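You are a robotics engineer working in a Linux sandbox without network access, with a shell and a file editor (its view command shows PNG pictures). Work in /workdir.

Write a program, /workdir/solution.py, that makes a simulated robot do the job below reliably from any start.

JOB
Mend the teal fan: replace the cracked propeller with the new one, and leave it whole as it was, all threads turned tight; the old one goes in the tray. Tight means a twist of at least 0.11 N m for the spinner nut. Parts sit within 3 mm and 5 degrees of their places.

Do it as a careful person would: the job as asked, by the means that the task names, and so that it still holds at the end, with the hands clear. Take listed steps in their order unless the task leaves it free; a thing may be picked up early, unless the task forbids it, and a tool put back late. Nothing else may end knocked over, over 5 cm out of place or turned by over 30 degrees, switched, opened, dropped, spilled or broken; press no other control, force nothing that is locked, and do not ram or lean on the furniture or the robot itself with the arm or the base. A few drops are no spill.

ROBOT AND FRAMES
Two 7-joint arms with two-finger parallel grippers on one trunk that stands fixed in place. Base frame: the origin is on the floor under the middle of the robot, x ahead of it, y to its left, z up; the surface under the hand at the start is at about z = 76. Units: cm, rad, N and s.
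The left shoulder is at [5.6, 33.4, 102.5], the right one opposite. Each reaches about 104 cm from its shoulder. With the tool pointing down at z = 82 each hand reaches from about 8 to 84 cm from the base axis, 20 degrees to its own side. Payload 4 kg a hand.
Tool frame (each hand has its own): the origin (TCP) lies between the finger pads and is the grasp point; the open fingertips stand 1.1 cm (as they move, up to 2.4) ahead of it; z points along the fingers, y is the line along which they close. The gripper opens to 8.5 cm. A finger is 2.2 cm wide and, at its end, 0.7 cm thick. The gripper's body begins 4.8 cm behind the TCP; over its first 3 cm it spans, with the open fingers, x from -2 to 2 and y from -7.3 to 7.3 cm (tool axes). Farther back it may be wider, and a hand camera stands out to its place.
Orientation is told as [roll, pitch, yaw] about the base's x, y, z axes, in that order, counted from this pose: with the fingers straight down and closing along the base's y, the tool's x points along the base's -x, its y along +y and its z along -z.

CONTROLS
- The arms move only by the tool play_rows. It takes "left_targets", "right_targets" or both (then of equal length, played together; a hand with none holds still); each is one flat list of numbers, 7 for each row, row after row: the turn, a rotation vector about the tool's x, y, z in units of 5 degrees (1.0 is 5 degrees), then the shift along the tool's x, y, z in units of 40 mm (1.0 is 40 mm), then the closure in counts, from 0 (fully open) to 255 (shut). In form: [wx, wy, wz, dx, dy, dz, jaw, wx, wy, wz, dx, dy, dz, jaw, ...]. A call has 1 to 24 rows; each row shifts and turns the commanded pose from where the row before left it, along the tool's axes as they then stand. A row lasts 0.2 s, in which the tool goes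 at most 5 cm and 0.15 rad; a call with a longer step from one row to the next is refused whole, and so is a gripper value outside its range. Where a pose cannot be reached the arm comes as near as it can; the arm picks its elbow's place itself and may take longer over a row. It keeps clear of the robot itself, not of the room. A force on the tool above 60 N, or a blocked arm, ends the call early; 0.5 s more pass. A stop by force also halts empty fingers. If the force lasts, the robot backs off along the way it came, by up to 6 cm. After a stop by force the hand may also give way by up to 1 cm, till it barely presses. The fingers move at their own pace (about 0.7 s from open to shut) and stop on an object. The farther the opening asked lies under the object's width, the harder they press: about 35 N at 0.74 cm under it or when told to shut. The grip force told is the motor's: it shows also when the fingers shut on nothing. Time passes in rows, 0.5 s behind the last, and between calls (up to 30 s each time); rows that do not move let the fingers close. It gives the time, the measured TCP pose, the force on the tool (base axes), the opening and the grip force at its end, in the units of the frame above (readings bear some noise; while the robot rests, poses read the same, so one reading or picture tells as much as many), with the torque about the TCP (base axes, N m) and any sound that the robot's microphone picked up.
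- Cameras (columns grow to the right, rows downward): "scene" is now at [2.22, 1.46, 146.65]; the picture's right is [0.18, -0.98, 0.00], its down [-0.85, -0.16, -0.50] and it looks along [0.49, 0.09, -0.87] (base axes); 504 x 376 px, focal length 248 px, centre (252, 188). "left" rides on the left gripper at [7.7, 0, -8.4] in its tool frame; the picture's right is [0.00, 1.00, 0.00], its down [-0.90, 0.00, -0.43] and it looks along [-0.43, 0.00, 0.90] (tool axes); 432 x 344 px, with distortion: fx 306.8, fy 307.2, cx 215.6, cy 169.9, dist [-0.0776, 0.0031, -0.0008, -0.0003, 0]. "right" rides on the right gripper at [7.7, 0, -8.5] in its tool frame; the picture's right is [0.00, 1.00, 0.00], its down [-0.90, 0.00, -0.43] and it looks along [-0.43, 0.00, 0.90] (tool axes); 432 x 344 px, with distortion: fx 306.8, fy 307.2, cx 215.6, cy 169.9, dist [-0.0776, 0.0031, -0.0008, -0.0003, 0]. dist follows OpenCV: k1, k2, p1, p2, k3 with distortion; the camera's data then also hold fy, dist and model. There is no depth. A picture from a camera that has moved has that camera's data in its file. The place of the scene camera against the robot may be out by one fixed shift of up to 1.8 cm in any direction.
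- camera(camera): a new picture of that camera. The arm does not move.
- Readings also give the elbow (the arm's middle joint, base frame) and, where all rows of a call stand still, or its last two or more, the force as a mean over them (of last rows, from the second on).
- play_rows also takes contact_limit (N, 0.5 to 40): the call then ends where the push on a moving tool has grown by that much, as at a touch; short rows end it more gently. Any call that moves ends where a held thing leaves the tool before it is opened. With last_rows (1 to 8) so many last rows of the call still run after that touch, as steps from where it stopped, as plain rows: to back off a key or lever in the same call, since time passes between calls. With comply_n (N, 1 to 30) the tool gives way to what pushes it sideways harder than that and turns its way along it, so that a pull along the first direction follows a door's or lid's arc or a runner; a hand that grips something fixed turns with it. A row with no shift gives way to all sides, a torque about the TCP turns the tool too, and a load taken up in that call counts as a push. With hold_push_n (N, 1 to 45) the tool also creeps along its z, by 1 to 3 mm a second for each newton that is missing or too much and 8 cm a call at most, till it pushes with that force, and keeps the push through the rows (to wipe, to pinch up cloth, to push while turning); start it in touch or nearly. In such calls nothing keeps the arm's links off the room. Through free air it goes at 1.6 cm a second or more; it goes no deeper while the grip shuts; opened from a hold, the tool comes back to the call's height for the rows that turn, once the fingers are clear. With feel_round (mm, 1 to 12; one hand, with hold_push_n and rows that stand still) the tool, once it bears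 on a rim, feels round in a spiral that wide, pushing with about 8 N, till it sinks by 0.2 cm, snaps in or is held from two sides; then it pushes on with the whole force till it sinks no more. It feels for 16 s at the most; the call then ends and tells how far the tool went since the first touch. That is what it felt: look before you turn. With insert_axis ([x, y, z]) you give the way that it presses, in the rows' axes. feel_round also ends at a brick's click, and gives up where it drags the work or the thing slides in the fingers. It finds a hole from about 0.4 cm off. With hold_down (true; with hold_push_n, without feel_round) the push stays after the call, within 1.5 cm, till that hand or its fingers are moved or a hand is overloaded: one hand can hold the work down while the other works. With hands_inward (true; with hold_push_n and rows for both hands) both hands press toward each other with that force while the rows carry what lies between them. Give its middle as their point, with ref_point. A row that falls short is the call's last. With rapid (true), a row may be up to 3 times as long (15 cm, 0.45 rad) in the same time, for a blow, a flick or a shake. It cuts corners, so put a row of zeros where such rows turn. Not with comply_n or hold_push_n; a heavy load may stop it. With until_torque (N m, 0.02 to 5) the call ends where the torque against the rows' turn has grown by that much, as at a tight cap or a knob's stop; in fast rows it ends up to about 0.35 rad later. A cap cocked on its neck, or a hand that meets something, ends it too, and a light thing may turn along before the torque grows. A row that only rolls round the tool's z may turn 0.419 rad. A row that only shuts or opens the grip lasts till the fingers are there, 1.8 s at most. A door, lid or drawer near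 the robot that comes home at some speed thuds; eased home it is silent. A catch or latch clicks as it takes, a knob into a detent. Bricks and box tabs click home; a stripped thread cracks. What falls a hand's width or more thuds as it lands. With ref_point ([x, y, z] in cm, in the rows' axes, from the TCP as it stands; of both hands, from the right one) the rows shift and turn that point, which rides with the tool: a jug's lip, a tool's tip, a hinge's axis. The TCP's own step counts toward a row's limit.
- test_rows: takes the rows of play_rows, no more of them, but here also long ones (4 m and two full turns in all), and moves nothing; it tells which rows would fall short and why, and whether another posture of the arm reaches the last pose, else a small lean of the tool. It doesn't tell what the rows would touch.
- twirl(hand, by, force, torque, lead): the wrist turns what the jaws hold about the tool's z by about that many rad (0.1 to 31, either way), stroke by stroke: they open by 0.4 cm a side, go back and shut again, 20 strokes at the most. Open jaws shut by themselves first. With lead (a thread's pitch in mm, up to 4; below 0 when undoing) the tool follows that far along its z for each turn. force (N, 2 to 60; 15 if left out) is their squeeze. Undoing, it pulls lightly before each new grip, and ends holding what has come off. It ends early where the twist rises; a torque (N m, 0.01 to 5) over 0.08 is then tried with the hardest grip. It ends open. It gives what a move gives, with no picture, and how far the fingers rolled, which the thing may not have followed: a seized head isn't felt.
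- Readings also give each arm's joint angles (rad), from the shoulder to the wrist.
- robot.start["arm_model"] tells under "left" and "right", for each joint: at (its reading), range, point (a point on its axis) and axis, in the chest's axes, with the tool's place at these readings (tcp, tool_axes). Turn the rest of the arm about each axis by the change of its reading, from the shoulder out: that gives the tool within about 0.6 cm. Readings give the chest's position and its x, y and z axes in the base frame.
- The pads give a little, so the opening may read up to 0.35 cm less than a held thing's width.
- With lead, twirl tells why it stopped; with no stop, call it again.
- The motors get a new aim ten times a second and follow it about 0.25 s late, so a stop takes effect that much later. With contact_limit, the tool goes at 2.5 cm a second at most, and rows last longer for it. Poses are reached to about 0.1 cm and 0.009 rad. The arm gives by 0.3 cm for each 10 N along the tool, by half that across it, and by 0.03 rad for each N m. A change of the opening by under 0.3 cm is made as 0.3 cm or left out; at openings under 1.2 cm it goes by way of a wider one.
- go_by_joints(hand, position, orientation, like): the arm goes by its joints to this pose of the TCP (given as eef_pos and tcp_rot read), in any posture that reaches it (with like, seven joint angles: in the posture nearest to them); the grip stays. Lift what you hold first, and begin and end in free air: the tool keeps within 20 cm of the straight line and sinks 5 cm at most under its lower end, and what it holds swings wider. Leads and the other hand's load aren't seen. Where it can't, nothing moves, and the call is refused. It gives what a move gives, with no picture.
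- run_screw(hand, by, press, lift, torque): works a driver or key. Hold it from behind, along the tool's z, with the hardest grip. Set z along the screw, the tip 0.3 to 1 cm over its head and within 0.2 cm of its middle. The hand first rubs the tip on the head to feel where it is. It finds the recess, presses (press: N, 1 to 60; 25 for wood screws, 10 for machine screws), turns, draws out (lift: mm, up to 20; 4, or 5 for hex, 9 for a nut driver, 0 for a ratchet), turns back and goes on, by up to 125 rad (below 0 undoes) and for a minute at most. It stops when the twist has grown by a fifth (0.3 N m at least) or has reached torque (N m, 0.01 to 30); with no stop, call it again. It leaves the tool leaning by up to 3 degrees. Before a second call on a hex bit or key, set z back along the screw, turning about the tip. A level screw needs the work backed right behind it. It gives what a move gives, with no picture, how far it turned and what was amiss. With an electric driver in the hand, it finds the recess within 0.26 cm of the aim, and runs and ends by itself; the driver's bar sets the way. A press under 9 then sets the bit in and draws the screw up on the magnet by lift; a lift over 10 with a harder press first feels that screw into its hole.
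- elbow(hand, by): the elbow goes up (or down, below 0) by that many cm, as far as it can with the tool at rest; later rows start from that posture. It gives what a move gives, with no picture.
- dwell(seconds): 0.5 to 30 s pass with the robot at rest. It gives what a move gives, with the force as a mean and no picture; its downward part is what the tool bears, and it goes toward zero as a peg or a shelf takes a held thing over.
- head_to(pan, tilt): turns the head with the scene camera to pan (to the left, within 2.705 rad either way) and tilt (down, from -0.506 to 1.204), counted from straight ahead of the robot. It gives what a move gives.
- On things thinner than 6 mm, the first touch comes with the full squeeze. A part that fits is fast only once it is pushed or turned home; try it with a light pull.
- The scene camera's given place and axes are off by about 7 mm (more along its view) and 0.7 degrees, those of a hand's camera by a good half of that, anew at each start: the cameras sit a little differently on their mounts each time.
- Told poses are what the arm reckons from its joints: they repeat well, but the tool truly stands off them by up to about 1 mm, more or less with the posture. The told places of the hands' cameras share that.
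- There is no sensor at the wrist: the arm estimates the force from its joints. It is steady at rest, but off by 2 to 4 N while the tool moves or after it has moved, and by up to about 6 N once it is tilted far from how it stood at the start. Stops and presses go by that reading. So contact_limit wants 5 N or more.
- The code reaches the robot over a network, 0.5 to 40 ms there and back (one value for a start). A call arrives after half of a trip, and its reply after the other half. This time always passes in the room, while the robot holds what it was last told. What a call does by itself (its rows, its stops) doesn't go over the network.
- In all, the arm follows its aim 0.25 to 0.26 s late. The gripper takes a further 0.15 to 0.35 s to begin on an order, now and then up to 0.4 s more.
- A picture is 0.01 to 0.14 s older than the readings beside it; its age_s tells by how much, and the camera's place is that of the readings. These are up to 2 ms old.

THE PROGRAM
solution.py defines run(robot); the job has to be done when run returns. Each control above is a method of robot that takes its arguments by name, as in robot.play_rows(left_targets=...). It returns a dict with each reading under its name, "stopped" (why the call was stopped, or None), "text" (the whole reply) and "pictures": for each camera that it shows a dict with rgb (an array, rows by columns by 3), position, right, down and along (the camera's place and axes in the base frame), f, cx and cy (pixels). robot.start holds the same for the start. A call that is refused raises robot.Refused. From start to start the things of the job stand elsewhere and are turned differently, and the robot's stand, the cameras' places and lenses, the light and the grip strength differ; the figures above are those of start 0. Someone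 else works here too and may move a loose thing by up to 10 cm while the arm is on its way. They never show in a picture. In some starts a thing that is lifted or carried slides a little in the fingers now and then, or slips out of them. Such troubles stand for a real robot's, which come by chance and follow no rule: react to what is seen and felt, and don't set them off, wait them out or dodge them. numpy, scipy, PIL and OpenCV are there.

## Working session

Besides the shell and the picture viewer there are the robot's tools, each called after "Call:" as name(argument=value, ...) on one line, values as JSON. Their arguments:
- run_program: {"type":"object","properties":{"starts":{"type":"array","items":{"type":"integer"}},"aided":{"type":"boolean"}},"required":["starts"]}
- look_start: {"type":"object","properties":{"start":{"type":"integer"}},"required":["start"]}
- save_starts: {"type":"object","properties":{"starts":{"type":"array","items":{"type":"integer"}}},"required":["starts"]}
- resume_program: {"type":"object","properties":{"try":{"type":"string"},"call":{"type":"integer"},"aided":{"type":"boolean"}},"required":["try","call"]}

Start 0 reads:
t: 0.0
left_eef_pos: [45.21, 30.15, 112.72]
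left_tcp_rot: [0.0, 0.0, 0.0]
left_wrist_force: [0.0, 0.0, 0.0]
left_moment: [0.0, 0.0, 0.0]
left_width: 8.5
left_finger_force: 0.0
left_joint angles: [-0.78, 0.571, -1.545, 1.36, 0.579, 1.733, 2.487]
left_elbow: [20.97, 49.41, 138.22]
right_eef_pos: [35.6, -12.23, 114.81]
right_tcp_rot: [0.0, 0.0, -0.002]
right_wrist_force: [0.0, 0.0, 0.0]
right_moment: [0.0, 0.0, 0.0]
right_width: 8.5
right_finger_force: 0.0
right_joint angles: [0.274, 0.133, -0.396, 1.4, 0.052, 1.618, 2.475]
right_elbow: [11.32, -32.09, 144.21]
chest position: [0.01, -0.0, 102.47]
chest axes: [[1.0, 0.0, 0.0], [0.0, 1.0, 0.0], [0.0, 0.0, 1.0]]
head pan, tilt: [0.183, 1.049]
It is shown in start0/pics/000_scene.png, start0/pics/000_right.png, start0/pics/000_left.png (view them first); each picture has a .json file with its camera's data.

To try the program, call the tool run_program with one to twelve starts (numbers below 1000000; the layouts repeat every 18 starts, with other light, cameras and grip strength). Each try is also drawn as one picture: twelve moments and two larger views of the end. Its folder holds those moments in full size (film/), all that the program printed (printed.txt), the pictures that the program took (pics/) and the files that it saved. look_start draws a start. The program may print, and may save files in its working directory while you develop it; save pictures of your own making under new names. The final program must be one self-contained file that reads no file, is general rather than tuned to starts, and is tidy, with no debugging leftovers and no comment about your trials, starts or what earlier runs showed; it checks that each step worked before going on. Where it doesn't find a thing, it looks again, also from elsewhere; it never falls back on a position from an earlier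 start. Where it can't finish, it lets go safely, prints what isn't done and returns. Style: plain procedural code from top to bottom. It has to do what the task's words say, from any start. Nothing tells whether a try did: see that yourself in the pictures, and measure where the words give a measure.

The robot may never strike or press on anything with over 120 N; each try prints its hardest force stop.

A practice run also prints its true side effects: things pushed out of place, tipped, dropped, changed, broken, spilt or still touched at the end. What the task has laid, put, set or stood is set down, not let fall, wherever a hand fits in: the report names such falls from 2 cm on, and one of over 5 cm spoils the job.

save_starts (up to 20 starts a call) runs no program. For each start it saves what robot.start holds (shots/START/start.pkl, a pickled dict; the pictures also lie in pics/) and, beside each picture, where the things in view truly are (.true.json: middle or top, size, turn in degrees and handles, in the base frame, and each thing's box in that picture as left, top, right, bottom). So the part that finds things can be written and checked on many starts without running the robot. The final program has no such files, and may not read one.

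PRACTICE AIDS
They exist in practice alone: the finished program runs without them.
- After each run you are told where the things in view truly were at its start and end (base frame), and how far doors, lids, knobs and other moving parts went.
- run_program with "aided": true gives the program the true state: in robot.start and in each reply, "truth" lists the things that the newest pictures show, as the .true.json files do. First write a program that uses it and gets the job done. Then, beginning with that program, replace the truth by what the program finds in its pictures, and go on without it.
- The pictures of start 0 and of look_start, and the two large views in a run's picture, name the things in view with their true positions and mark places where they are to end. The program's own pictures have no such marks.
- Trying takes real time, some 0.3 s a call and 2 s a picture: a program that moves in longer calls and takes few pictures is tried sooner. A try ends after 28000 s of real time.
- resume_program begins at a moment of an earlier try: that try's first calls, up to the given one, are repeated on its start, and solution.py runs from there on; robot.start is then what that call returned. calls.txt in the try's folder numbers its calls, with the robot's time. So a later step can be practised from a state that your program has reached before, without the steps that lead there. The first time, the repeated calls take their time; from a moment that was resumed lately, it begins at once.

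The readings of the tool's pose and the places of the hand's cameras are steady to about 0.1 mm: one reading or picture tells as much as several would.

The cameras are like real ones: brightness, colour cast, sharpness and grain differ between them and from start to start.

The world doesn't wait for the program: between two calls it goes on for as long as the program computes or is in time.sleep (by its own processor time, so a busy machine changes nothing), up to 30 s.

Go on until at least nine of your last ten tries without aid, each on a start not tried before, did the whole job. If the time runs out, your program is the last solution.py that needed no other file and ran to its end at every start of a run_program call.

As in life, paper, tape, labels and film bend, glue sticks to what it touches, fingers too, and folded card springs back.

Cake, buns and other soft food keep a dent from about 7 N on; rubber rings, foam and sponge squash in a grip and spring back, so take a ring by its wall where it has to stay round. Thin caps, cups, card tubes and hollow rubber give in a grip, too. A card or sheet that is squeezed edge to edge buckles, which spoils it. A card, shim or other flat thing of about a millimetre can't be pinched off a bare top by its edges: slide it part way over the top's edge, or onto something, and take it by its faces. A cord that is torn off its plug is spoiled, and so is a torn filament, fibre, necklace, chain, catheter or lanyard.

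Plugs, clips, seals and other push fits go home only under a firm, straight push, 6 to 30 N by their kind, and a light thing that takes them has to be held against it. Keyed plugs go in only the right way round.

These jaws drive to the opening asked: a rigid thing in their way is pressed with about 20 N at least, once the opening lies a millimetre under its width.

```bash
cd /workdir; ls -laR . | head -50; cat start0/pics/*.json; nproc; free -g; python3 -c "import cv2, scipy, numpy; print(cv2.__version__, scipy.__version__, numpy.__version__)"
```

```text
.:
total 16
drwxr-xr-x  4 agent agent 4096 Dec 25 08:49 .
drwxr-xr-x 22 root  root  4096 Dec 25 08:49 ..
drwxr-xr-x  2 agent agent 4096 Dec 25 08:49 pics
drwxr-xr-x  3 agent agent 4096 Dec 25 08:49 start0

./pics:
total 8
drwxr-xr-x 2 agent agent 4096 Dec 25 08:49 .
drwxr-xr-x 4 agent agent 4096 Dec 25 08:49 ..

./start0:
total 12
drwxr-xr-x 3 agent agent 4096 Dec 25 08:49 .
drwxr-xr-x 4 agent agent 4096 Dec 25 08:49 ..
drwxr-xr-x 2 agent agent 4096 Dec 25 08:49 pics

./start0/pics:
total 792
drwxr-xr-x 2 agent agent   4096 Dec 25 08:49 .
drwxr-xr-x 3 agent agent   4096 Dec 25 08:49 ..
-rw-r--r-- 1 agent agent    275 Jan  1  1970 000_left.json
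-rw-r--r-- 1 agent agent 218810 Jan  1  1970 000_left.png
-rw-r--r-- 1 agent agent    274 Jan  1  1970 000_right.json
-rw-r--r-- 1 agent agent 242576 Jan  1  1970 000_right.png
-rw-r--r-- 1 agent agent    194 Jan  1  1970 000_scene.json
-rw-r--r-- 1 agent agent 319944 Jan  1  1970 000_scene.png
{"position": [37.49, 30.13, 121.15], "right": [-0.0002, 1.0, -0.0014], "down": [0.9018, 0.0008, 0.4322], "along": [0.4322, -0.0011, -0.9018], "f": 306.8, "cx": 215.6, "cy": 169.9, "fy": 307.2, "dist": [-0.0776, 0.0031, -0.0008, -0.0003, 0], "model": "radial", "age_s": 0.024}{"position": [27.92, -12.2, 123.33], "right": [0.002, 1.0, -0.0016], "down": [0.9021, -0.0011, 0.4317], "along": [0.4317, -0.0024, -0.9021], "f": 306.8, "cx": 215.6, "cy": 169.9, "fy": 307.2, "dist": [-0.0776, 0.0031, -0.0008, -0.0003, 0], "model": "radial", "age_s": 0.035}{"position": [2.22, 1.46, 146.65], "right": [0.1829, -0.9831, 0.0], "down": [-0.8525, -0.1586, -0.4981], "along": [0.4897, 0.0911, -0.8671], "f": 248.3, "cx": 252.0, "cy": 188.0, "age_s": 0.019}2
               total        used        free      shared  buff/cache   available
Mem:               3           0           3           0           0           3
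Swap:              0           0           0
4.12.0 1.16.1 2.3.5
```

View /workdir/start0/pics/000_scene.png

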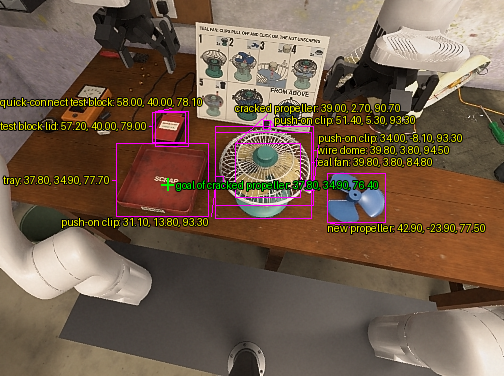

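View /workdir/start0/pics/000_right.png

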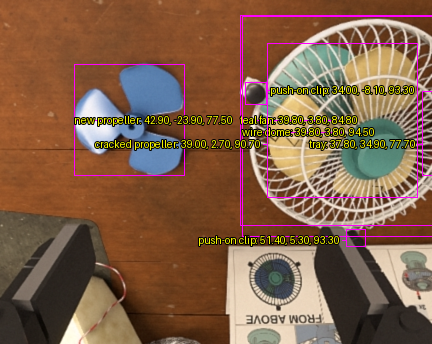

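View /workdir/start0/pics/000_left.png

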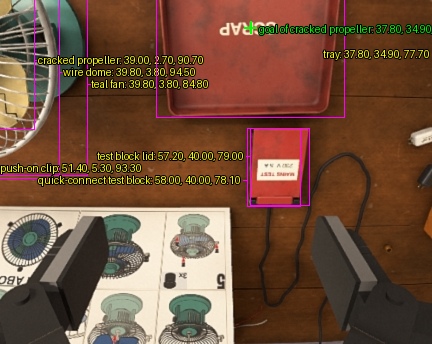

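Call:
save_starts(starts=[0,1,2,3,4,5,6,7,8,9,10,11,12,13,14,15,16,17])

```text
shots/0: start.pkl, pics/000_scene.true.json, pics/000_right.true.json, pics/000_left.true.json
shots/1: start.pkl, pics/000_scene.true.json, pics/000_right.true.json, pics/000_left.true.json
shots/2: start.pkl, pics/000_scene.true.json, pics/000_right.true.json, pics/000_left.true.json
shots/3: start.pkl, pics/000_scene.true.json, pics/000_right.true.json, pics/000_left.true.json
shots/4: start.pkl, pics/000_scene.true.json, pics/000_right.true.json, pics/000_left.true.json
shots/5: start.pkl, pics/000_scene.true.json, pics/000_right.true.json, pics/000_left.true.json
shots/6: start.pkl, pics/000_scene.true.json, pics/000_right.true.json, pics/000_left.true.json
shots/7: start.pkl, pics/000_scene.true.json, pics/000_right.true.json, pics/000_left.true.json
shots/8: start.pkl, pics/000_scene.true.json, pics/000_right.true.json, pics/000_left.true.json
shots/9: start.pkl, pics/000_scene.true.json, pics/000_right.true.json, pics/000_left.true.json
shots/10: start.pkl, pics/000_scene.true.json, pics/000_right.true.json, pics/000_left.true.json
shots/11: start.pkl, pics/000_scene.true.json, pics/000_right.true.json, pics/000_left.true.json
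shots/12: start.pkl, pics/000_scene.true.json, pics/000_right.true.json, pics/000_left.true.json
shots/13: start.pkl, pics/000_scene.true.json, pics/000_right.true.json, pics/000_left.true.json
shots/14: start.pkl, pics/000_scene.true.json, pics/000_right.true.json, pics/000_left.true.json
shots/15: start.pkl, pics/000_scene.true.json, pics/000_right.true.json, pics/000_left.true.json
shots/16: start.pkl, pics/000_scene.true.json, pics/000_right.true.json, pics/000_left.true.json
shots/17: start.pkl, pics/000_scene.true.json, pics/000_right.true.json, pics/000_left.true.json
```

```bash
cd /workdir; ls -la shots/0 shots/0/pics; cat shots/0/pics/000_scene.true.json; echo; python3 -c "
import pickle
s=pickle.load(open('shots/0/start.pkl','rb'))
for k,v in s.items():
    if k=='pictures':
        for c,p in v.items():
            print(c,{a:(b.shape if hasattr(b,'shape') and b.ndim==3 else b) for a,b in p.items()})
    else: print(k,repr(v))
"
```

```text
shots/0:
total 1444
drwxr-xr-x  3 agent agent    4096 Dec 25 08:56 .
drwxr-xr-x 20 agent agent    4096 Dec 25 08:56 ..
drwxr-xr-x  2 agent agent    4096 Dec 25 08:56 pics
-rw-r--r--  1 agent agent 1465042 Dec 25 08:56 start.pkl

shots/0/pics:
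total 796
drwxr-xr-x 2 agent agent   4096 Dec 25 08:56 .
drwxr-xr-x 3 agent agent   4096 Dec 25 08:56 ..
-rw-r--r-- 1 agent agent    275 Jan  1  1970 000_left.json
-rw-r--r-- 1 agent agent 214263 Jan  1  1970 000_left.png
-rw-r--r-- 1 agent agent   1726 Jan  1  1970 000_left.true.json
-rw-r--r-- 1 agent agent    274 Jan  1  1970 000_right.json
-rw-r--r-- 1 agent agent 242419 Jan  1  1970 000_right.png
-rw-r--r-- 1 agent agent   1724 Jan  1  1970 000_right.true.json
-rw-r--r-- 1 agent agent    194 Jan  1  1970 000_scene.json
-rw-r--r-- 1 agent agent 315406 Jan  1  1970 000_scene.png
-rw-r--r-- 1 agent agent   1818 Jan  1  1970 000_scene.true.json
{"time_s": 0.0, "things": [{"name": "teal fan", "centre": [39.8, 3.8, 84.8], "size": [24.6, 25.6, 17.6], "yaw": -83.0, "tilt": 0, "foot_top_z": [76.0, 93.6], "box": [215, 132, 311, 218]}, {"name": "new propeller", "centre": [42.9, -23.9, 77.5], "size": [16.9, 18.0, 3.0], "yaw": 28.0, "tilt": 0, "foot_top_z": [76.0, 79.0], "box": [327, 173, 385, 222]}, {"name": "wire dome", "centre": [39.8, 3.8, 94.5], "size": [24.1, 25.6, 5.7], "yaw": -83.0, "tilt": 0, "foot_top_z": [91.7, 97.4], "box": [215, 126, 313, 205]}, {"name": "push-on clip", "centre": [51.4, 5.3, 93.3], "size": [1.9, 1.9, 1.9], "yaw": -83.0, "tilt": 0, "foot_top_z": [92.3, 94.2], "box": [263, 120, 270, 129]}, {"name": "push-on clip", "centre": [31.1, 13.8, 93.3], "size": [1.9, 1.9, 1.9], "yaw": -83.0, "tilt": 0, "foot_top_z": [92.3, 94.2], "box": [215, 176, 223, 186]}, {"name": "push-on clip", "centre": [34.0, -8.1, 93.3], "size": [1.9, 1.9, 1.9], "yaw": -83.0, "tilt": 0, "foot_top_z": [92.3, 94.2], "box": [305, 180, 314, 190]}, {"name": "cracked propeller", "centre": [39.0, 2.7, 90.7], "size": [16.9, 18.0, 3.0], "yaw": -83.0, "tilt": 0, "foot_top_z": [89.2, 92.2], "box":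 [235, 143, 300, 197]}, {"name": "tray", "top": [37.8, 34.9, 76.4], "size": [21.6, 21.6], "yaw": -88.0}, {"name": "tray", "centre": [37.8, 34.9, 77.7], "size": [22.5, 22.5, 3.5], "yaw": -88.0, "tilt": 0, "foot_top_z": [76.0, 79.5], "box": [116, 143, 208, 216]}, {"name": "test block lid", "centre": [57.2, 40.0, 79.0], "handles": [[51.4, 40.0, 79.5]], "moves": "turns", "axis": [0.0, 1.0, 0.0], "pivot": [63.2, 40.0, 79.7], "now": -0.0, "shut_open": [0.0, 100.0], "box": [152, 112, 185, 142]}, {"name": "quick-connect test block", "centre": [58.0, 40.0, 78.1], "size": [8.0, 12.0, 4.2], "yaw": -90.0, "tilt": 0, "foot_top_z": [76.0, 80.1], "box": [155, 111, 188, 146]}]}
stopped None
text 't: 0.0\nleft_eef_pos: [45.21, 30.15, 112.72]\nleft_tcp_rot: [0.0, 0.0, 0.0]\nleft_wrist_force: [0.0, 0.0, 0.0]\nleft_moment: [0.0, 0.0, 0.0]\nleft_width: 8.5\nleft_finger_force: 0.0\nleft_joint angles: [-0.78, 0.571, -1.545, 1.36, 0.579, 1.733, 2.487]\nleft_elbow: [20.97, 49.41, 138.22]\nright_eef_pos: [35.6, -12.23, 114.81]\nright_tcp_rot: [0.0, 0.0, -0.002]\nright_wrist_force: [0.0, 0.0, 0.0]\nright_moment: [0.0, 0.0, 0.0]\nright_width: 8.5\nright_finger_force: 0.0\nright_joint angles: [0.274, 0.133, -0.396, 1.4, 0.052, 1.618, 2.475]\nright_elbow: [11.32, -32.09, 144.21]\nchest position: [0.01, -0.0, 102.47]\nchest axes: [[1.0, 0.0, 0.0], [0.0, 1.0, 0.0], [0.0, 0.0, 1.0]]\nhead pan, tilt: [0.183, 1.049]'
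t 0.0
left_eef_pos [45.21, 30.15, 112.72]
left_tcp_rot [0.0, 0.0, 0.0]
left_wrist_force [0.0, 0.0, 0.0]
left_moment [0.0, 0.0, 0.0]
left_width 8.5
left_finger_force 0.0
left_joint angles [-0.78, 0.571, -1.545, 1.36, 0.579, 1.733, 2.487]
left_elbow [20.97, 49.41, 138.22]
right_eef_pos [35.6, -12.23, 114.81]
right_tcp_rot [0.0, 0.0, -0.002]
right_wrist_force [0.0, 0.0, 0.0]
right_moment [0.0, 0.0, 0.0]
right_width 8.5
right_finger_force 0.0
right_joint angles [0.274, 0.133, -0.396, 1.4, 0.052, 1.618, 2.475]
right_elbow [11.32, -32.09, 144.21]
chest position [0.01, -0.0, 102.47]
chest axes [[1.0, 0.0, 0.0], [0.0, 1.0, 0.0], [0.0, 0.0, 1.0]]
head pan, tilt [0.183, 1.049]
scene {'position': array([  2.22,   1.46, 146.65]), 'right': array([ 0.1829, -0.9831,  0.    ]), 'down': array([-0.8525, -0.1586, -0.4981]), 'along': array([ 0.4897,  0.0911, -0.8671]), 'f': 248.3, 'cx': 252.0, 'cy': 188.0, 'age_s': 0.019, 'rgb': (376, 504, 3)}
right {'position': array([ 27.92, -12.2 , 123.33]), 'right': array([ 0.002 ,  1.    , -0.0016]), 'down': array([ 0.9021, -0.0011,  0.4317]), 'along': array([ 0.4317, -0.0024, -0.9021]), 'f': 306.8, 'cx': 215.6, 'cy': 169.9, 'fy': 307.2, 'dist': array([-0.0776,  0.0031, -0.0008, -0.0003,  0.    ]), 'model': 'radial', 'age_s': 0.035, 'rgb': (344, 432, 3)}
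left {'position': array([ 37.49,  30.13, 121.15]), 'right': array([-2.0e-04,  1.0e+00, -1.4e-03]), 'down': array([9.018e-01, 8.000e-04, 4.322e-01]), 'along': array([ 0.4322, -0.0011, -0.9018]), 'f': 306.8, 'cx': 215.6, 'cy': 169.9, 'fy': 307.2, 'dist': array([-0.0776,  0.0031, -0.0008, -0.0003,  0.    ]), 'model': 'radial', 'age_s': 0.024, 'rgb': (344, 432, 3)}
arm_model {'left': {'at': [-0.78016, 0.57125, -1.54479, 1.35996, 0.57997, 1.73311, 2.48744], 'range': [[-3.05433, 3.05433], [-2.19911, 2.19911], [-3.05433, 3.05433], [0.03491, 2.53073], [-3.05433, 3.05433], [-2.04204, 2.04204], [-3.05433, 3.05433]], 'point': [[6.0, 33.0, -12.84], [5.62, 33.38, 0.0], [13.26, 41.84, 17.7], [20.97, 49.45, 35.74], [36.93, 36.55, 39.47], [45.21, 30.18, 41.19], [45.21, 30.16, 24.44]], 'axis': [[0.0, 0.0, -1.0], [-0.7034, 0.7107, 0.0], [0.3843, 0.3803, 0.8413], [0.5795, 0.61, -0.5405], [0.7832, -0.6002, 0.1623], [0.6082, 0.7937, 0.0003], [0.0006, -0.0002, -1.0]], 'slides': [False, False, False, False, False, False, False], 'tcp': [45.22, 30.16, 10.24], 'tool_axes': [[-1.0, -0.0002, -0.0006], [-0.0002, 1.0, -0.0002], [0.0006, -0.0002, -1.0]]}, 'right': {'at': [0.27402, 0.13299, -0.39671, 1.39975, 0.05166, 1.61879, 2.47453], 'range': [[-3.05433, 3.05433], [-2.19911, 2.19911], [-3.05433, 3.05433], [0.03491, 2.53073], [-3.05433, 3.05433], [-2.04204, 2.04204], [-3.05433, 3.05433]], 'point': [[6.0, -33.0, -12.84], [6.15, -33.52, 0.0], [9.0, -33.38, 20.85], [11.3, -32.12, 41.74], [27.29, -18.77, 42.77], [35.6, -12.23, 43.28], [35.59, -12.22, 26.53]], 'axis': [[0.0, 0.0, 1.0], [-0.2706, 0.9627, 0.0], [-0.1277, -0.0359, -0.9912], [-0.6182, 0.7843, 0.0513], [-0.786, -0.6164, -0.0481], [-0.6171, 0.7869, -0.0003], [-0.0003, 0.0002, 1.0]], 'slides': [False, False, False, False, False, False, False],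 'tcp': [35.6, -12.22, 12.33], 'tool_axes': [[-1.0, 0.0021, -0.0003], [0.0021, 1.0, -0.0002], [0.0003, -0.0002, -1.0]]}}
```

```bash
cd /workdir; mkdir -p v; python3 -c "
from PIL import Image
im=Image.open('shots/0/pics/000_scene.png'); print(im.size)
im.crop((100,0,400,240)).resize((1500,1200),Image.LANCZOS).save('v/a.png')
W=Image.new('RGB',(504*3,376*3))
for k in range(2):
    for i in range(9):
        W.paste(Image.open(f'shots/{i+9*k}/pics/000_scene.png'),(504*(i%3),376*(i//3)))
    W.save(f'v/m{k}.png')
"
python3 -c "
import json,pickle
for i in range(18):
    t=json.load(open(f'shots/{i}/pics/000_scene.true.json'))
    s=pickle.load(open(f'shots/{i}/start.pkl','rb'))
    print(i, s['left_eef_pos'], s['right_eef_pos'], s['head pan, tilt'], s['chest position'])
    for o in t['things']:
        if 'centre' in o and 'size' in o: print('   ',o['name'],o['centre'],o['size'],o['yaw'],o['foot_top_z'])
"
```

```text
(504, 376)
0 [45.21, 30.15, 112.72] [35.6, -12.23, 114.81] [0.183, 1.049] [0.01, -0.0, 102.47]
    teal fan [39.8, 3.8, 84.8] [24.6, 25.6, 17.6] -83.0 [76.0, 93.6]
    new propeller [42.9, -23.9, 77.5] [16.9, 18.0, 3.0] 28.0 [76.0, 79.0]
    wire dome [39.8, 3.8, 94.5] [24.1, 25.6, 5.7] -83.0 [91.7, 97.4]
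    push-on clip [51.4, 5.3, 93.3] [1.9, 1.9, 1.9] -83.0 [92.3, 94.2]
    push-on clip [31.1, 13.8, 93.3] [1.9, 1.9, 1.9] -83.0 [92.3, 94.2]
    push-on clip [34.0, -8.1, 93.3] [1.9, 1.9, 1.9] -83.0 [92.3, 94.2]
    cracked propeller [39.0, 2.7, 90.7] [16.9, 18.0, 3.0] -83.0 [89.2, 92.2]
    tray [37.8, 34.9, 77.7] [22.5, 22.5, 3.5] -88.0 [76.0, 79.5]
    quick-connect test block [58.0, 40.0, 78.1] [8.0, 12.0, 4.2] -90.0 [76.0, 80.1]
1 [45.96, -1.18, 114.9] [41.45, -43.97, 116.1] [-0.354, 1.037] [-0.0, 0.0, 102.47]
    teal fan [43.1, -18.6, 84.8] [24.6, 25.6, 17.6] -87.0 [76.0, 93.6]
    new propeller [42.4, -47.3, 77.5] [16.9, 18.0, 3.0] 136.0 [76.0, 79.0]
    wire dome [43.1, -18.6, 94.5] [24.1, 25.6, 5.7] -87.0 [91.7, 97.4]
    spinner nut [42.1, -18.6, 93.4] [3.4, 3.4, 2.3] -87.0 [92.2, 94.5]
    push-on clip [54.8, -18.0, 93.3] [1.9, 1.9, 1.9] -87.0 [92.3, 94.2]
    push-on clip [35.3, -7.9, 93.3] [1.9, 1.9, 1.9] -87.0 [92.3, 94.2]
    push-on clip [36.3, -29.9, 93.3] [1.9, 1.9, 1.9] -87.0 [92.3, 94.2]
    cracked propeller [42.2, -19.6, 90.7] [16.9, 18.0, 3.0] -87.0 [89.2, 92.2]
    tray [37.7, 12.3, 77.7] [22.5, 22.5, 3.5] -95.0 [76.0, 79.5]
    teal fan leaflet [75.9, -5.5, 89.3] [42.0, 19.3, 26.5] -88.0 [76.0, 102.5]
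2 [36.78, 8.02, 115.63] [47.51, -37.1, 111.21] [-0.194, 1.054] [0.01, 0.02, 102.49]
    teal fan [40.5, -9.3, 84.8] [24.6, 25.6, 17.6] -88.0 [76.0, 93.6]
    new propeller [36.7, -44.3, 77.5] [16.9, 18.0, 3.0] 19.0 [76.0, 79.0]
    wire dome [40.5, -9.3, 94.5] [24.1, 25.6, 5.7] -88.0 [91.7, 97.4]
    push-on clip [52.2, -8.9, 93.3] [1.9, 1.9, 1.9] -88.0 [92.3, 94.2]
    push-on clip [32.9, 1.5, 93.3] [1.9, 1.9, 1.9] -88.0 [92.3, 94.2]
    push-on clip [33.5, -20.5, 93.3] [1.9, 1.9, 1.9] -88.0 [92.3, 94.2]
    cracked propeller [39.6, -10.2, 90.7] [16.9, 18.0, 3.0] -88.0 [89.2, 92.2]
    tray [32.2, 20.5, 77.7] [22.5, 22.5, 3.5] -85.0 [76.0, 79.5]
    taped splice [66.4, -55.7, 76.5] [3.1, 4.2, 0.7] -90.0 [76.1, 76.9]
3 [45.27, 7.93, 108.5] [44.31, -31.51, 111.54] [-0.283, 1.063] [0.0, -0.01, 102.49]
    teal fan [40.7, -15.8, 84.8] [24.6, 25.6, 17.6] -83.0 [76.0, 93.6]
    new propeller [34.9, -46.8, 77.5] [16.9, 18.0, 3.0] -146.0 [76.0, 79.0]
    wire dome [40.7, -15.8, 94.5] [24.1, 25.6, 5.7] -83.0 [91.7, 97.4]
    push-on clip [52.4, -14.3, 93.3] [1.9, 1.9, 1.9] -83.0 [92.3, 94.2]
    push-on clip [32.1, -5.8, 93.3] [1.9, 1.9, 1.9] -83.0 [92.3, 94.2]
    push-on clip [34.9, -27.6, 93.3] [1.9, 1.9, 1.9] -83.0 [92.3, 94.2]
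    cracked propeller [39.9, -16.8, 90.7] [16.9, 18.0, 3.0] -83.0 [89.2, 92.2]
    teal fan leaflet [71.6, -1.6, 89.3] [42.0, 19.3, 26.5] -90.0 [76.0, 102.5]
    quick-connect test block [53.0, 25.0, 78.1] [8.0, 12.0, 4.2] -90.0 [76.0, 80.1]
    tray [31.2, 19.6, 77.7] [22.5, 22.5, 3.5] -89.0 [76.0, 79.5]
4 [40.53, 21.62, 112.6] [43.95, -13.36, 113.98] [0.115, 0.983] [-0.01, 0.01, 102.48]
    teal fan [46.5, 3.1, 84.8] [24.6, 25.6, 17.6] -94.0 [76.0, 93.6]
    new propeller [40.3, -25.2, 77.5] [16.9, 18.0, 3.0] -133.0 [76.0, 79.0]
    wire dome [46.5, 3.1, 94.5] [24.1, 25.6, 5.7] -94.0 [91.7, 97.4]
    spinner nut [45.5, 3.2, 93.4] [3.4, 3.4, 2.3] -94.0 [92.2, 94.5]
    push-on clip [58.2, 2.2, 93.3] [1.9, 1.9, 1.9] -94.0 [92.3, 94.2]
    push-on clip [40.0, 14.6, 93.3] [1.9, 1.9, 1.9] -94.0 [92.3, 94.2]
    push-on clip [38.4, -7.3, 93.3] [1.9, 1.9, 1.9] -94.0 [92.3, 94.2]
    cracked propeller [45.5, 2.2, 90.7] [16.9, 18.0, 3.0] -94.0 [89.2, 92.2]
    tray [37.1, 30.4, 77.7] [22.5, 22.5, 3.5] -95.0 [76.0, 79.5]
    quick-connect test block [58.0, 40.0, 78.1] [8.0, 12.0, 4.2] -90.0 [76.0, 80.1]
5 [44.9, 9.89, 111.73] [38.38, -25.37, 114.77] [-0.164, 0.948] [0.0, -0.0, 102.48]
    teal fan [47.7, -7.7, 84.8] [24.6, 25.6, 17.6] -74.0 [76.0, 93.6]
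    new propeller [47.5, -39.1, 77.5] [16.9, 18.0, 3.0] 40.0 [76.0, 79.0]
    wire dome [47.8, -7.7, 94.5] [24.1, 25.6, 5.7] -74.0 [91.7, 97.4]
    spinner nut [46.8, -8.0, 93.4] [3.4, 3.4, 2.3] -74.0 [92.2, 94.5]
    push-on clip [37.7, 0.9, 93.3] [1.9, 1.9, 1.9] -74.0 [92.3, 94.2]
    push-on clip [43.7, -20.3, 93.3] [1.9, 1.9, 1.9] -74.0 [92.3, 94.2]
    cracked propeller [47.1, -8.9, 90.7] [16.9, 18.0, 3.0] -74.0 [89.2, 92.2]
    tray [41.1, 22.2, 77.7] [22.5, 22.5, 3.5] -91.0 [76.0, 79.5]
    quick-connect test block [63.0, 30.0, 78.1] [8.0, 12.0, 4.2] -90.0 [76.0, 80.1]
6 [45.62, 5.28, 115.78] [41.62, -34.89, 114.22] [-0.394, 1.094] [0.01, 0.01, 102.47]
    teal fan [37.1, -16.5, 84.8] [24.6, 25.6, 17.6] -83.0 [76.0, 93.6]
    new propeller [40.0, -47.3, 77.5] [16.9, 18.0, 3.0] 139.0 [76.0, 79.0]
    wire dome [37.1, -16.5, 94.5] [24.1, 25.6, 5.7] -83.0 [91.7, 97.4]
    spinner nut [36.2, -16.6, 93.4] [3.4, 3.4, 2.3] -83.0 [92.2, 94.5]
    push-on clip [48.8, -15.1, 93.3] [1.9, 1.9, 1.9] -83.0 [92.3, 94.2]
    push-on clip [28.6, -6.5, 93.3] [1.9, 1.9, 1.9] -83.0 [92.3, 94.2]
    push-on clip [31.2, -28.3, 93.3] [1.9, 1.9, 1.9] -83.0 [92.3, 94.2]
    cracked propeller [36.3, -17.6, 90.7] [16.9, 18.0, 3.0] -83.0 [89.2, 92.2]
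    tray [32.3, 11.0, 77.7] [22.5, 22.5, 3.5] -84.0 [76.0, 79.5]
    quick-connect test block [53.0, 20.0, 78.1] [8.0, 12.0, 4.2] -90.0 [76.0, 80.1]
    teal fan leaflet [70.9, -11.0, 89.3] [42.0, 19.3, 26.5] -93.0 [76.0, 102.5]
7 [45.18, -8.63, 108.54] [30.57, -34.27, 120.88] [-0.377, 1.061] [-0.0, 0.01, 102.48]
    teal fan [34.6, -21.4, 84.8] [24.6, 25.6, 17.6] -96.0 [76.0, 93.6]
    new propeller [40.6, -51.3, 77.5] [16.9, 18.0, 3.0] 1.0 [76.0, 79.0]
    wire dome [34.6, -21.4, 94.5] [24.1, 25.6, 5.7] -96.0 [91.7, 97.4]
    push-on clip [46.3, -22.6, 93.3] [1.9, 1.9, 1.9] -96.0 [92.3, 94.2]
    push-on clip [28.4, -9.7, 93.3] [1.9, 1.9, 1.9] -96.0 [92.3, 94.2]
    push-on clip [26.2, -31.6, 93.3] [1.9, 1.9, 1.9] -96.0 [92.3, 94.2]
    cracked propeller [33.5, -22.3, 90.7] [16.9, 18.0, 3.0] -96.0 [89.2, 92.2]
    teal fan leaflet [71.3, -8.5, 89.3] [42.0, 19.3, 26.5] -92.0 [76.0, 102.5]
    tray [32.5, 9.3, 77.7] [22.5, 22.5, 3.5] -90.0 [76.0, 79.5]
    quick-connect test block [53.0, 20.0, 78.1] [8.0, 12.0, 4.2] -90.0 [76.0, 80.1]
8 [39.74, 23.11, 117.33] [34.3, -15.4, 121.3] [0.096, 1.012] [0.0, -0.02, 102.48]
    teal fan [40.6, -0.7, 84.8] [24.6, 25.6, 17.6] -98.0 [76.0, 93.6]
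    new propeller [40.5, -31.7, 77.5] [16.9, 18.0, 3.0] -122.0 [76.0, 79.0]
    wire dome [40.6, -0.7, 94.5] [24.1, 25.6, 5.7] -98.0 [91.7, 97.4]
    spinner nut [39.7, -0.5, 93.4] [3.4, 3.4, 2.3] -98.0 [92.2, 94.5]
    push-on clip [52.3, -2.2, 93.3] [1.9, 1.9, 1.9] -98.0 [92.3, 94.2]
    push-on clip [34.8, 11.2, 93.3] [1.9, 1.9, 1.9] -98.0 [92.3, 94.2]
    push-on clip [31.9, -10.6, 93.3] [1.9, 1.9, 1.9] -98.0 [92.3, 94.2]
    cracked propeller [39.6, -1.5, 90.7] [16.9, 18.0, 3.0] -98.0 [89.2, 92.2]
    tray [37.0, 31.4, 77.7] [22.5, 22.5, 3.5] -84.0 [76.0, 79.5]
9 [44.17, 12.63, 113.01] [34.54, -30.33, 117.78] [-0.141, 0.934] [-0.0, -0.01, 102.48]
    teal fan [47.7, -13.6, 84.8] [24.6, 25.6, 17.6] -74.0 [76.0, 93.6]
    new propeller [46.6, -42.8, 77.5] [16.9, 18.0, 3.0] -177.0 [76.0, 79.0]
    wire dome [47.7, -13.6, 94.5] [24.1, 25.6, 5.7] -74.0 [91.7, 97.4]
    spinner nut [46.8, -13.8, 93.4] [3.4, 3.4, 2.3] -74.0 [92.2, 94.5]
    push-on clip [59.0, -10.4, 93.3] [1.9, 1.9, 1.9] -74.0 [92.3, 94.2]
    push-on clip [37.7, -5.0, 93.3] [1.9, 1.9, 1.9] -74.0 [92.3, 94.2]
    push-on clip [43.7, -26.2, 93.3] [1.9, 1.9, 1.9] -74.0 [92.3, 94.2]
    cracked propeller [47.1, -14.8, 90.7] [16.9, 18.0, 3.0] -74.0 [89.2, 92.2]
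    tray [42.1, 17.1, 77.7] [22.5, 22.5, 3.5] -93.0 [76.0, 79.5]
    quick-connect test block [63.0, 25.0, 78.1] [8.0, 12.0, 4.2] -90.0 [76.0, 80.1]
10 [45.89, 3.15, 117.4] [47.8, -41.67, 111.16] [-0.349, 1.0] [0.01, 0.02, 102.49]
    teal fan [35.8, -13.1, 84.8] [24.6, 25.6, 17.6] -111.0 [76.0, 93.6]
    new propeller [39.7, -49.9, 77.5] [16.9, 18.0, 3.0] 28.0 [76.0, 79.0]
    wire dome [35.8, -13.2, 94.5] [24.1, 25.6, 5.7] -111.0 [91.7, 97.4]
    push-on clip [46.8, -17.3, 93.3] [1.9, 1.9, 1.9] -111.0 [92.3, 94.2]
    push-on clip [32.9, -0.3, 93.3] [1.9, 1.9, 1.9] -111.0 [92.3, 94.2]
    push-on clip [25.1, -20.8, 93.3] [1.9, 1.9, 1.9] -111.0 [92.3, 94.2]
    cracked propeller [34.6, -13.7, 90.7] [16.9, 18.0, 3.0] -111.0 [89.2, 92.2]
    teal fan leaflet [72.0, -1.2, 89.3] [42.0, 19.3, 26.5] -90.0 [76.0, 102.5]
    taped splice [66.4, -60.7, 76.5] [3.1, 4.2, 0.7] -90.0 [76.1, 76.9]
11 [44.7, 10.79, 112.32] [39.27, -23.84, 115.42] [-0.377, 1.077] [-0.01, 0.0, 102.48]
    teal fan [39.1, -7.2, 84.8] [24.6, 25.6, 17.6] -93.0 [76.0, 93.6]
    new propeller [37.7, -43.1, 77.5] [16.9, 18.0, 3.0] 40.0 [76.0, 79.0]
    wire dome [39.1, -7.2, 94.5] [24.1, 25.6, 5.7] -93.0 [91.7, 97.4]
    spinner nut [38.2, -7.1, 93.4] [3.4, 3.4, 2.3] -93.0 [92.2, 94.5]
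    push-on clip [50.9, -7.8, 93.3] [1.9, 1.9, 1.9] -93.0 [92.3, 94.2]
    push-on clip [32.4, 4.2, 93.3] [1.9, 1.9, 1.9] -93.0 [92.3, 94.2]
    push-on clip [31.3, -17.8, 93.3] [1.9, 1.9, 1.9] -93.0 [92.3, 94.2]
    cracked propeller [38.1, -8.1, 90.7] [16.9, 18.0, 3.0] -93.0 [89.2, 92.2]
    tray [32.4, 19.5, 77.7] [22.5, 22.5, 3.5] -92.0 [76.0, 79.5]
    teal fan leaflet [71.8, 0.2, 89.3] [42.0, 19.3, 26.5] -90.0 [76.0, 102.5]
    quick-connect test block [53.0, 30.0, 78.1] [8.0, 12.0, 4.2] -90.0 [76.0, 80.1]
12 [45.83, 4.11, 117.4] [38.22, -38.65, 117.85] [-0.279, 0.979] [-0.02, -0.01, 102.48]
    teal fan [43.4, -18.4, 84.8] [24.6, 25.6, 17.6] -80.0 [76.0, 93.6]
    new propeller [45.5, -48.7, 77.5] [16.9, 18.0, 3.0] 44.0 [76.0, 79.0]
    wire dome [43.4, -18.4, 94.5] [24.1, 25.6, 5.7] -80.0 [91.7, 97.4]
    spinner nut [42.5, -18.5, 93.4] [3.4, 3.4, 2.3] -80.0 [92.2, 94.5]
    push-on clip [55.0, -16.3, 93.3] [1.9, 1.9, 1.9] -80.0 [92.3, 94.2]
    push-on clip [34.3, -8.9, 93.3] [1.9, 1.9, 1.9] -80.0 [92.3, 94.2]
    push-on clip [38.2, -30.5, 93.3] [1.9, 1.9, 1.9] -80.0 [92.3, 94.2]
    cracked propeller [42.7, -19.5, 90.7] [16.9, 18.0, 3.0] -80.0 [89.2, 92.2]
    tray [37.4, 9.8, 77.7] [22.5, 22.5, 3.5] -94.0 [76.0, 79.5]
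13 [45.35, 7.86, 108.5] [38.03, -25.73, 117.7] [-0.253, 0.995] [-0.01, 0.01, 102.47]
    teal fan [49.6, -10.9, 84.8] [24.6, 25.6, 17.6] -86.0 [76.0, 93.6]
    new propeller [42.0, -40.5, 77.5] [16.9, 18.0, 3.0] -49.0 [76.0, 79.0]
    wire dome [49.7, -10.9, 94.5] [24.1, 25.6, 5.7] -86.0 [91.7, 97.4]
    spinner nut [48.7, -11.0, 93.4] [3.4, 3.4, 2.3] -86.0 [92.2, 94.5]
    push-on clip [61.4, -10.2, 93.3] [1.9, 1.9, 1.9] -86.0 [92.3, 94.2]
    push-on clip [41.7, -0.4, 93.3] [1.9, 1.9, 1.9] -86.0 [92.3, 94.2]
    push-on clip [43.1, -22.4, 93.3] [1.9, 1.9, 1.9] -86.0 [92.3, 94.2]
    cracked propeller [48.8, -12.0, 90.7] [16.9, 18.0, 3.0] -86.0 [89.2, 92.2]
    tray [37.3, 23.5, 77.7] [22.5, 22.5, 3.5] -87.0 [76.0, 79.5]
    teal fan leaflet [76.1, -0.2, 89.3] [42.0, 19.3, 26.5] -89.0 [76.0, 102.5]
    quick-connect test block [58.0, 30.0, 78.1] [8.0, 12.0, 4.2] -90.0 [76.0, 80.1]
14 [42.89, 16.61, 112.58] [40.89, -20.93, 113.35] [-0.012, 0.963] [0.02, 0.01, 102.48]
    teal fan [43.6, -2.6, 84.8] [24.6, 25.6, 17.6] -105.0 [76.0, 93.6]
    new propeller [37.3, -32.1, 77.5] [16.9, 18.0, 3.0] -112.0 [76.0, 79.0]
    wire dome [43.6, -2.6, 94.5] [24.1, 25.6, 5.7] -105.0 [91.7, 97.4]
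    spinner nut [42.7, -2.4, 93.4] [3.4, 3.4, 2.3] -105.0 [92.2, 94.5]
    push-on clip [55.0, -5.7, 93.3] [1.9, 1.9, 1.9] -105.0 [92.3, 94.2]
    push-on clip [39.5, 9.9, 93.3] [1.9, 1.9, 1.9] -105.0 [92.3, 94.2]
    push-on clip [33.7, -11.4, 93.3] [1.9, 1.9, 1.9] -105.0 [92.3, 94.2]
    cracked propeller [42.5, -3.3, 90.7] [16.9, 18.0, 3.0] -105.0 [89.2, 92.2]
    tray [37.0, 28.6, 77.7] [22.5, 22.5, 3.5] -94.0 [76.0, 79.5]
    quick-connect test block [58.0, 35.0, 78.1] [8.0, 12.0, 4.2] -90.0 [76.0, 80.1]
    teal fan leaflet [76.6, 8.4, 89.3] [42.0, 19.3, 26.5] -90.0 [76.0, 102.5]
15 [35.98, 10.96, 115.12] [40.8, -21.18, 115.65] [-0.07, 1.007] [-0.01, 0.02, 102.5]
    teal fan [51.6, -3.6, 84.8] [24.6, 25.6, 17.6] -88.0 [76.0, 93.6]
    new propeller [46.7, -33.1, 77.5] [16.9, 18.0, 3.0] -136.0 [76.0, 79.0]
    wire dome [51.6, -3.6, 94.5] [24.1, 25.6, 5.7] -88.0 [91.7, 97.4]
    spinner nut [50.6, -3.7, 93.4] [3.4, 3.4, 2.3] -88.0 [92.2, 94.5]
    push-on clip [63.3, -3.2, 93.3] [1.9, 1.9, 1.9] -88.0 [92.3, 94.2]
    push-on clip [43.9, 7.1, 93.3] [1.9, 1.9, 1.9] -88.0 [92.3, 94.2]
    push-on clip [44.7, -14.9, 93.3] [1.9, 1.9, 1.9] -88.0 [92.3, 94.2]
    cracked propeller [50.7, -4.6, 90.7] [16.9, 18.0, 3.0] -88.0 [89.2, 92.2]
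    tray [36.9, 26.6, 77.7] [22.5, 22.5, 3.5] -87.0 [76.0, 79.5]
16 [36.65, 8.52, 113.62] [32.28, -19.36, 119.27] [-0.253, 1.086] [0.01, -0.01, 102.49]
    teal fan [42.9, -8.9, 84.8] [24.6, 25.6, 17.6] -72.0 [76.0, 93.6]
    new propeller [34.4, -40.6, 77.5] [16.9, 18.0, 3.0] -57.0 [76.0, 79.0]
    wire dome [42.9, -8.9, 94.5] [24.1, 25.6, 5.7] -72.0 [91.7, 97.4]
    spinner nut [42.0, -9.2, 93.4] [3.4, 3.4, 2.3] -72.0 [92.2, 94.5]
    push-on clip [54.1, -5.3, 93.3] [1.9, 1.9, 1.9] -72.0 [92.3, 94.2]
    push-on clip [32.6, -0.7, 93.3] [1.9, 1.9, 1.9] -72.0 [92.3, 94.2]
    push-on clip [39.4, -21.6, 93.3] [1.9, 1.9, 1.9] -72.0 [92.3, 94.2]
    cracked propeller [42.3, -10.1, 90.7] [16.9, 18.0, 3.0] -72.0 [89.2, 92.2]
    tray [32.8, 22.5, 77.7] [22.5, 22.5, 3.5] -83.0 [76.0, 79.5]
17 [34.29, 15.47, 120.47] [34.96, -13.94, 118.68] [-0.044, 0.974] [0.0, 0.03, 102.48]
    teal fan [47.3, 0.5, 84.8] [24.6, 25.6, 17.6] -102.0 [76.0, 93.6]
    new propeller [45.4, -33.5, 77.5] [16.9, 18.0, 3.0] -42.0 [76.0, 79.0]
    wire dome [47.3, 0.5, 94.5] [24.1, 25.6, 5.7] -102.0 [91.7, 97.4]
    spinner nut [46.4, 0.7, 93.4] [3.4, 3.4, 2.3] -102.0 [92.2, 94.5]
    push-on clip [58.8, -1.8, 93.3] [1.9, 1.9, 1.9] -102.0 [92.3, 94.2]
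    push-on clip [42.4, 12.8, 93.3] [1.9, 1.9, 1.9] -102.0 [92.3, 94.2]
    push-on clip [38.0, -8.8, 93.3] [1.9, 1.9, 1.9] -102.0 [92.3, 94.2]
    cracked propeller [46.2, -0.2, 90.7] [16.9, 18.0, 3.0] -102.0 [89.2, 92.2]
```

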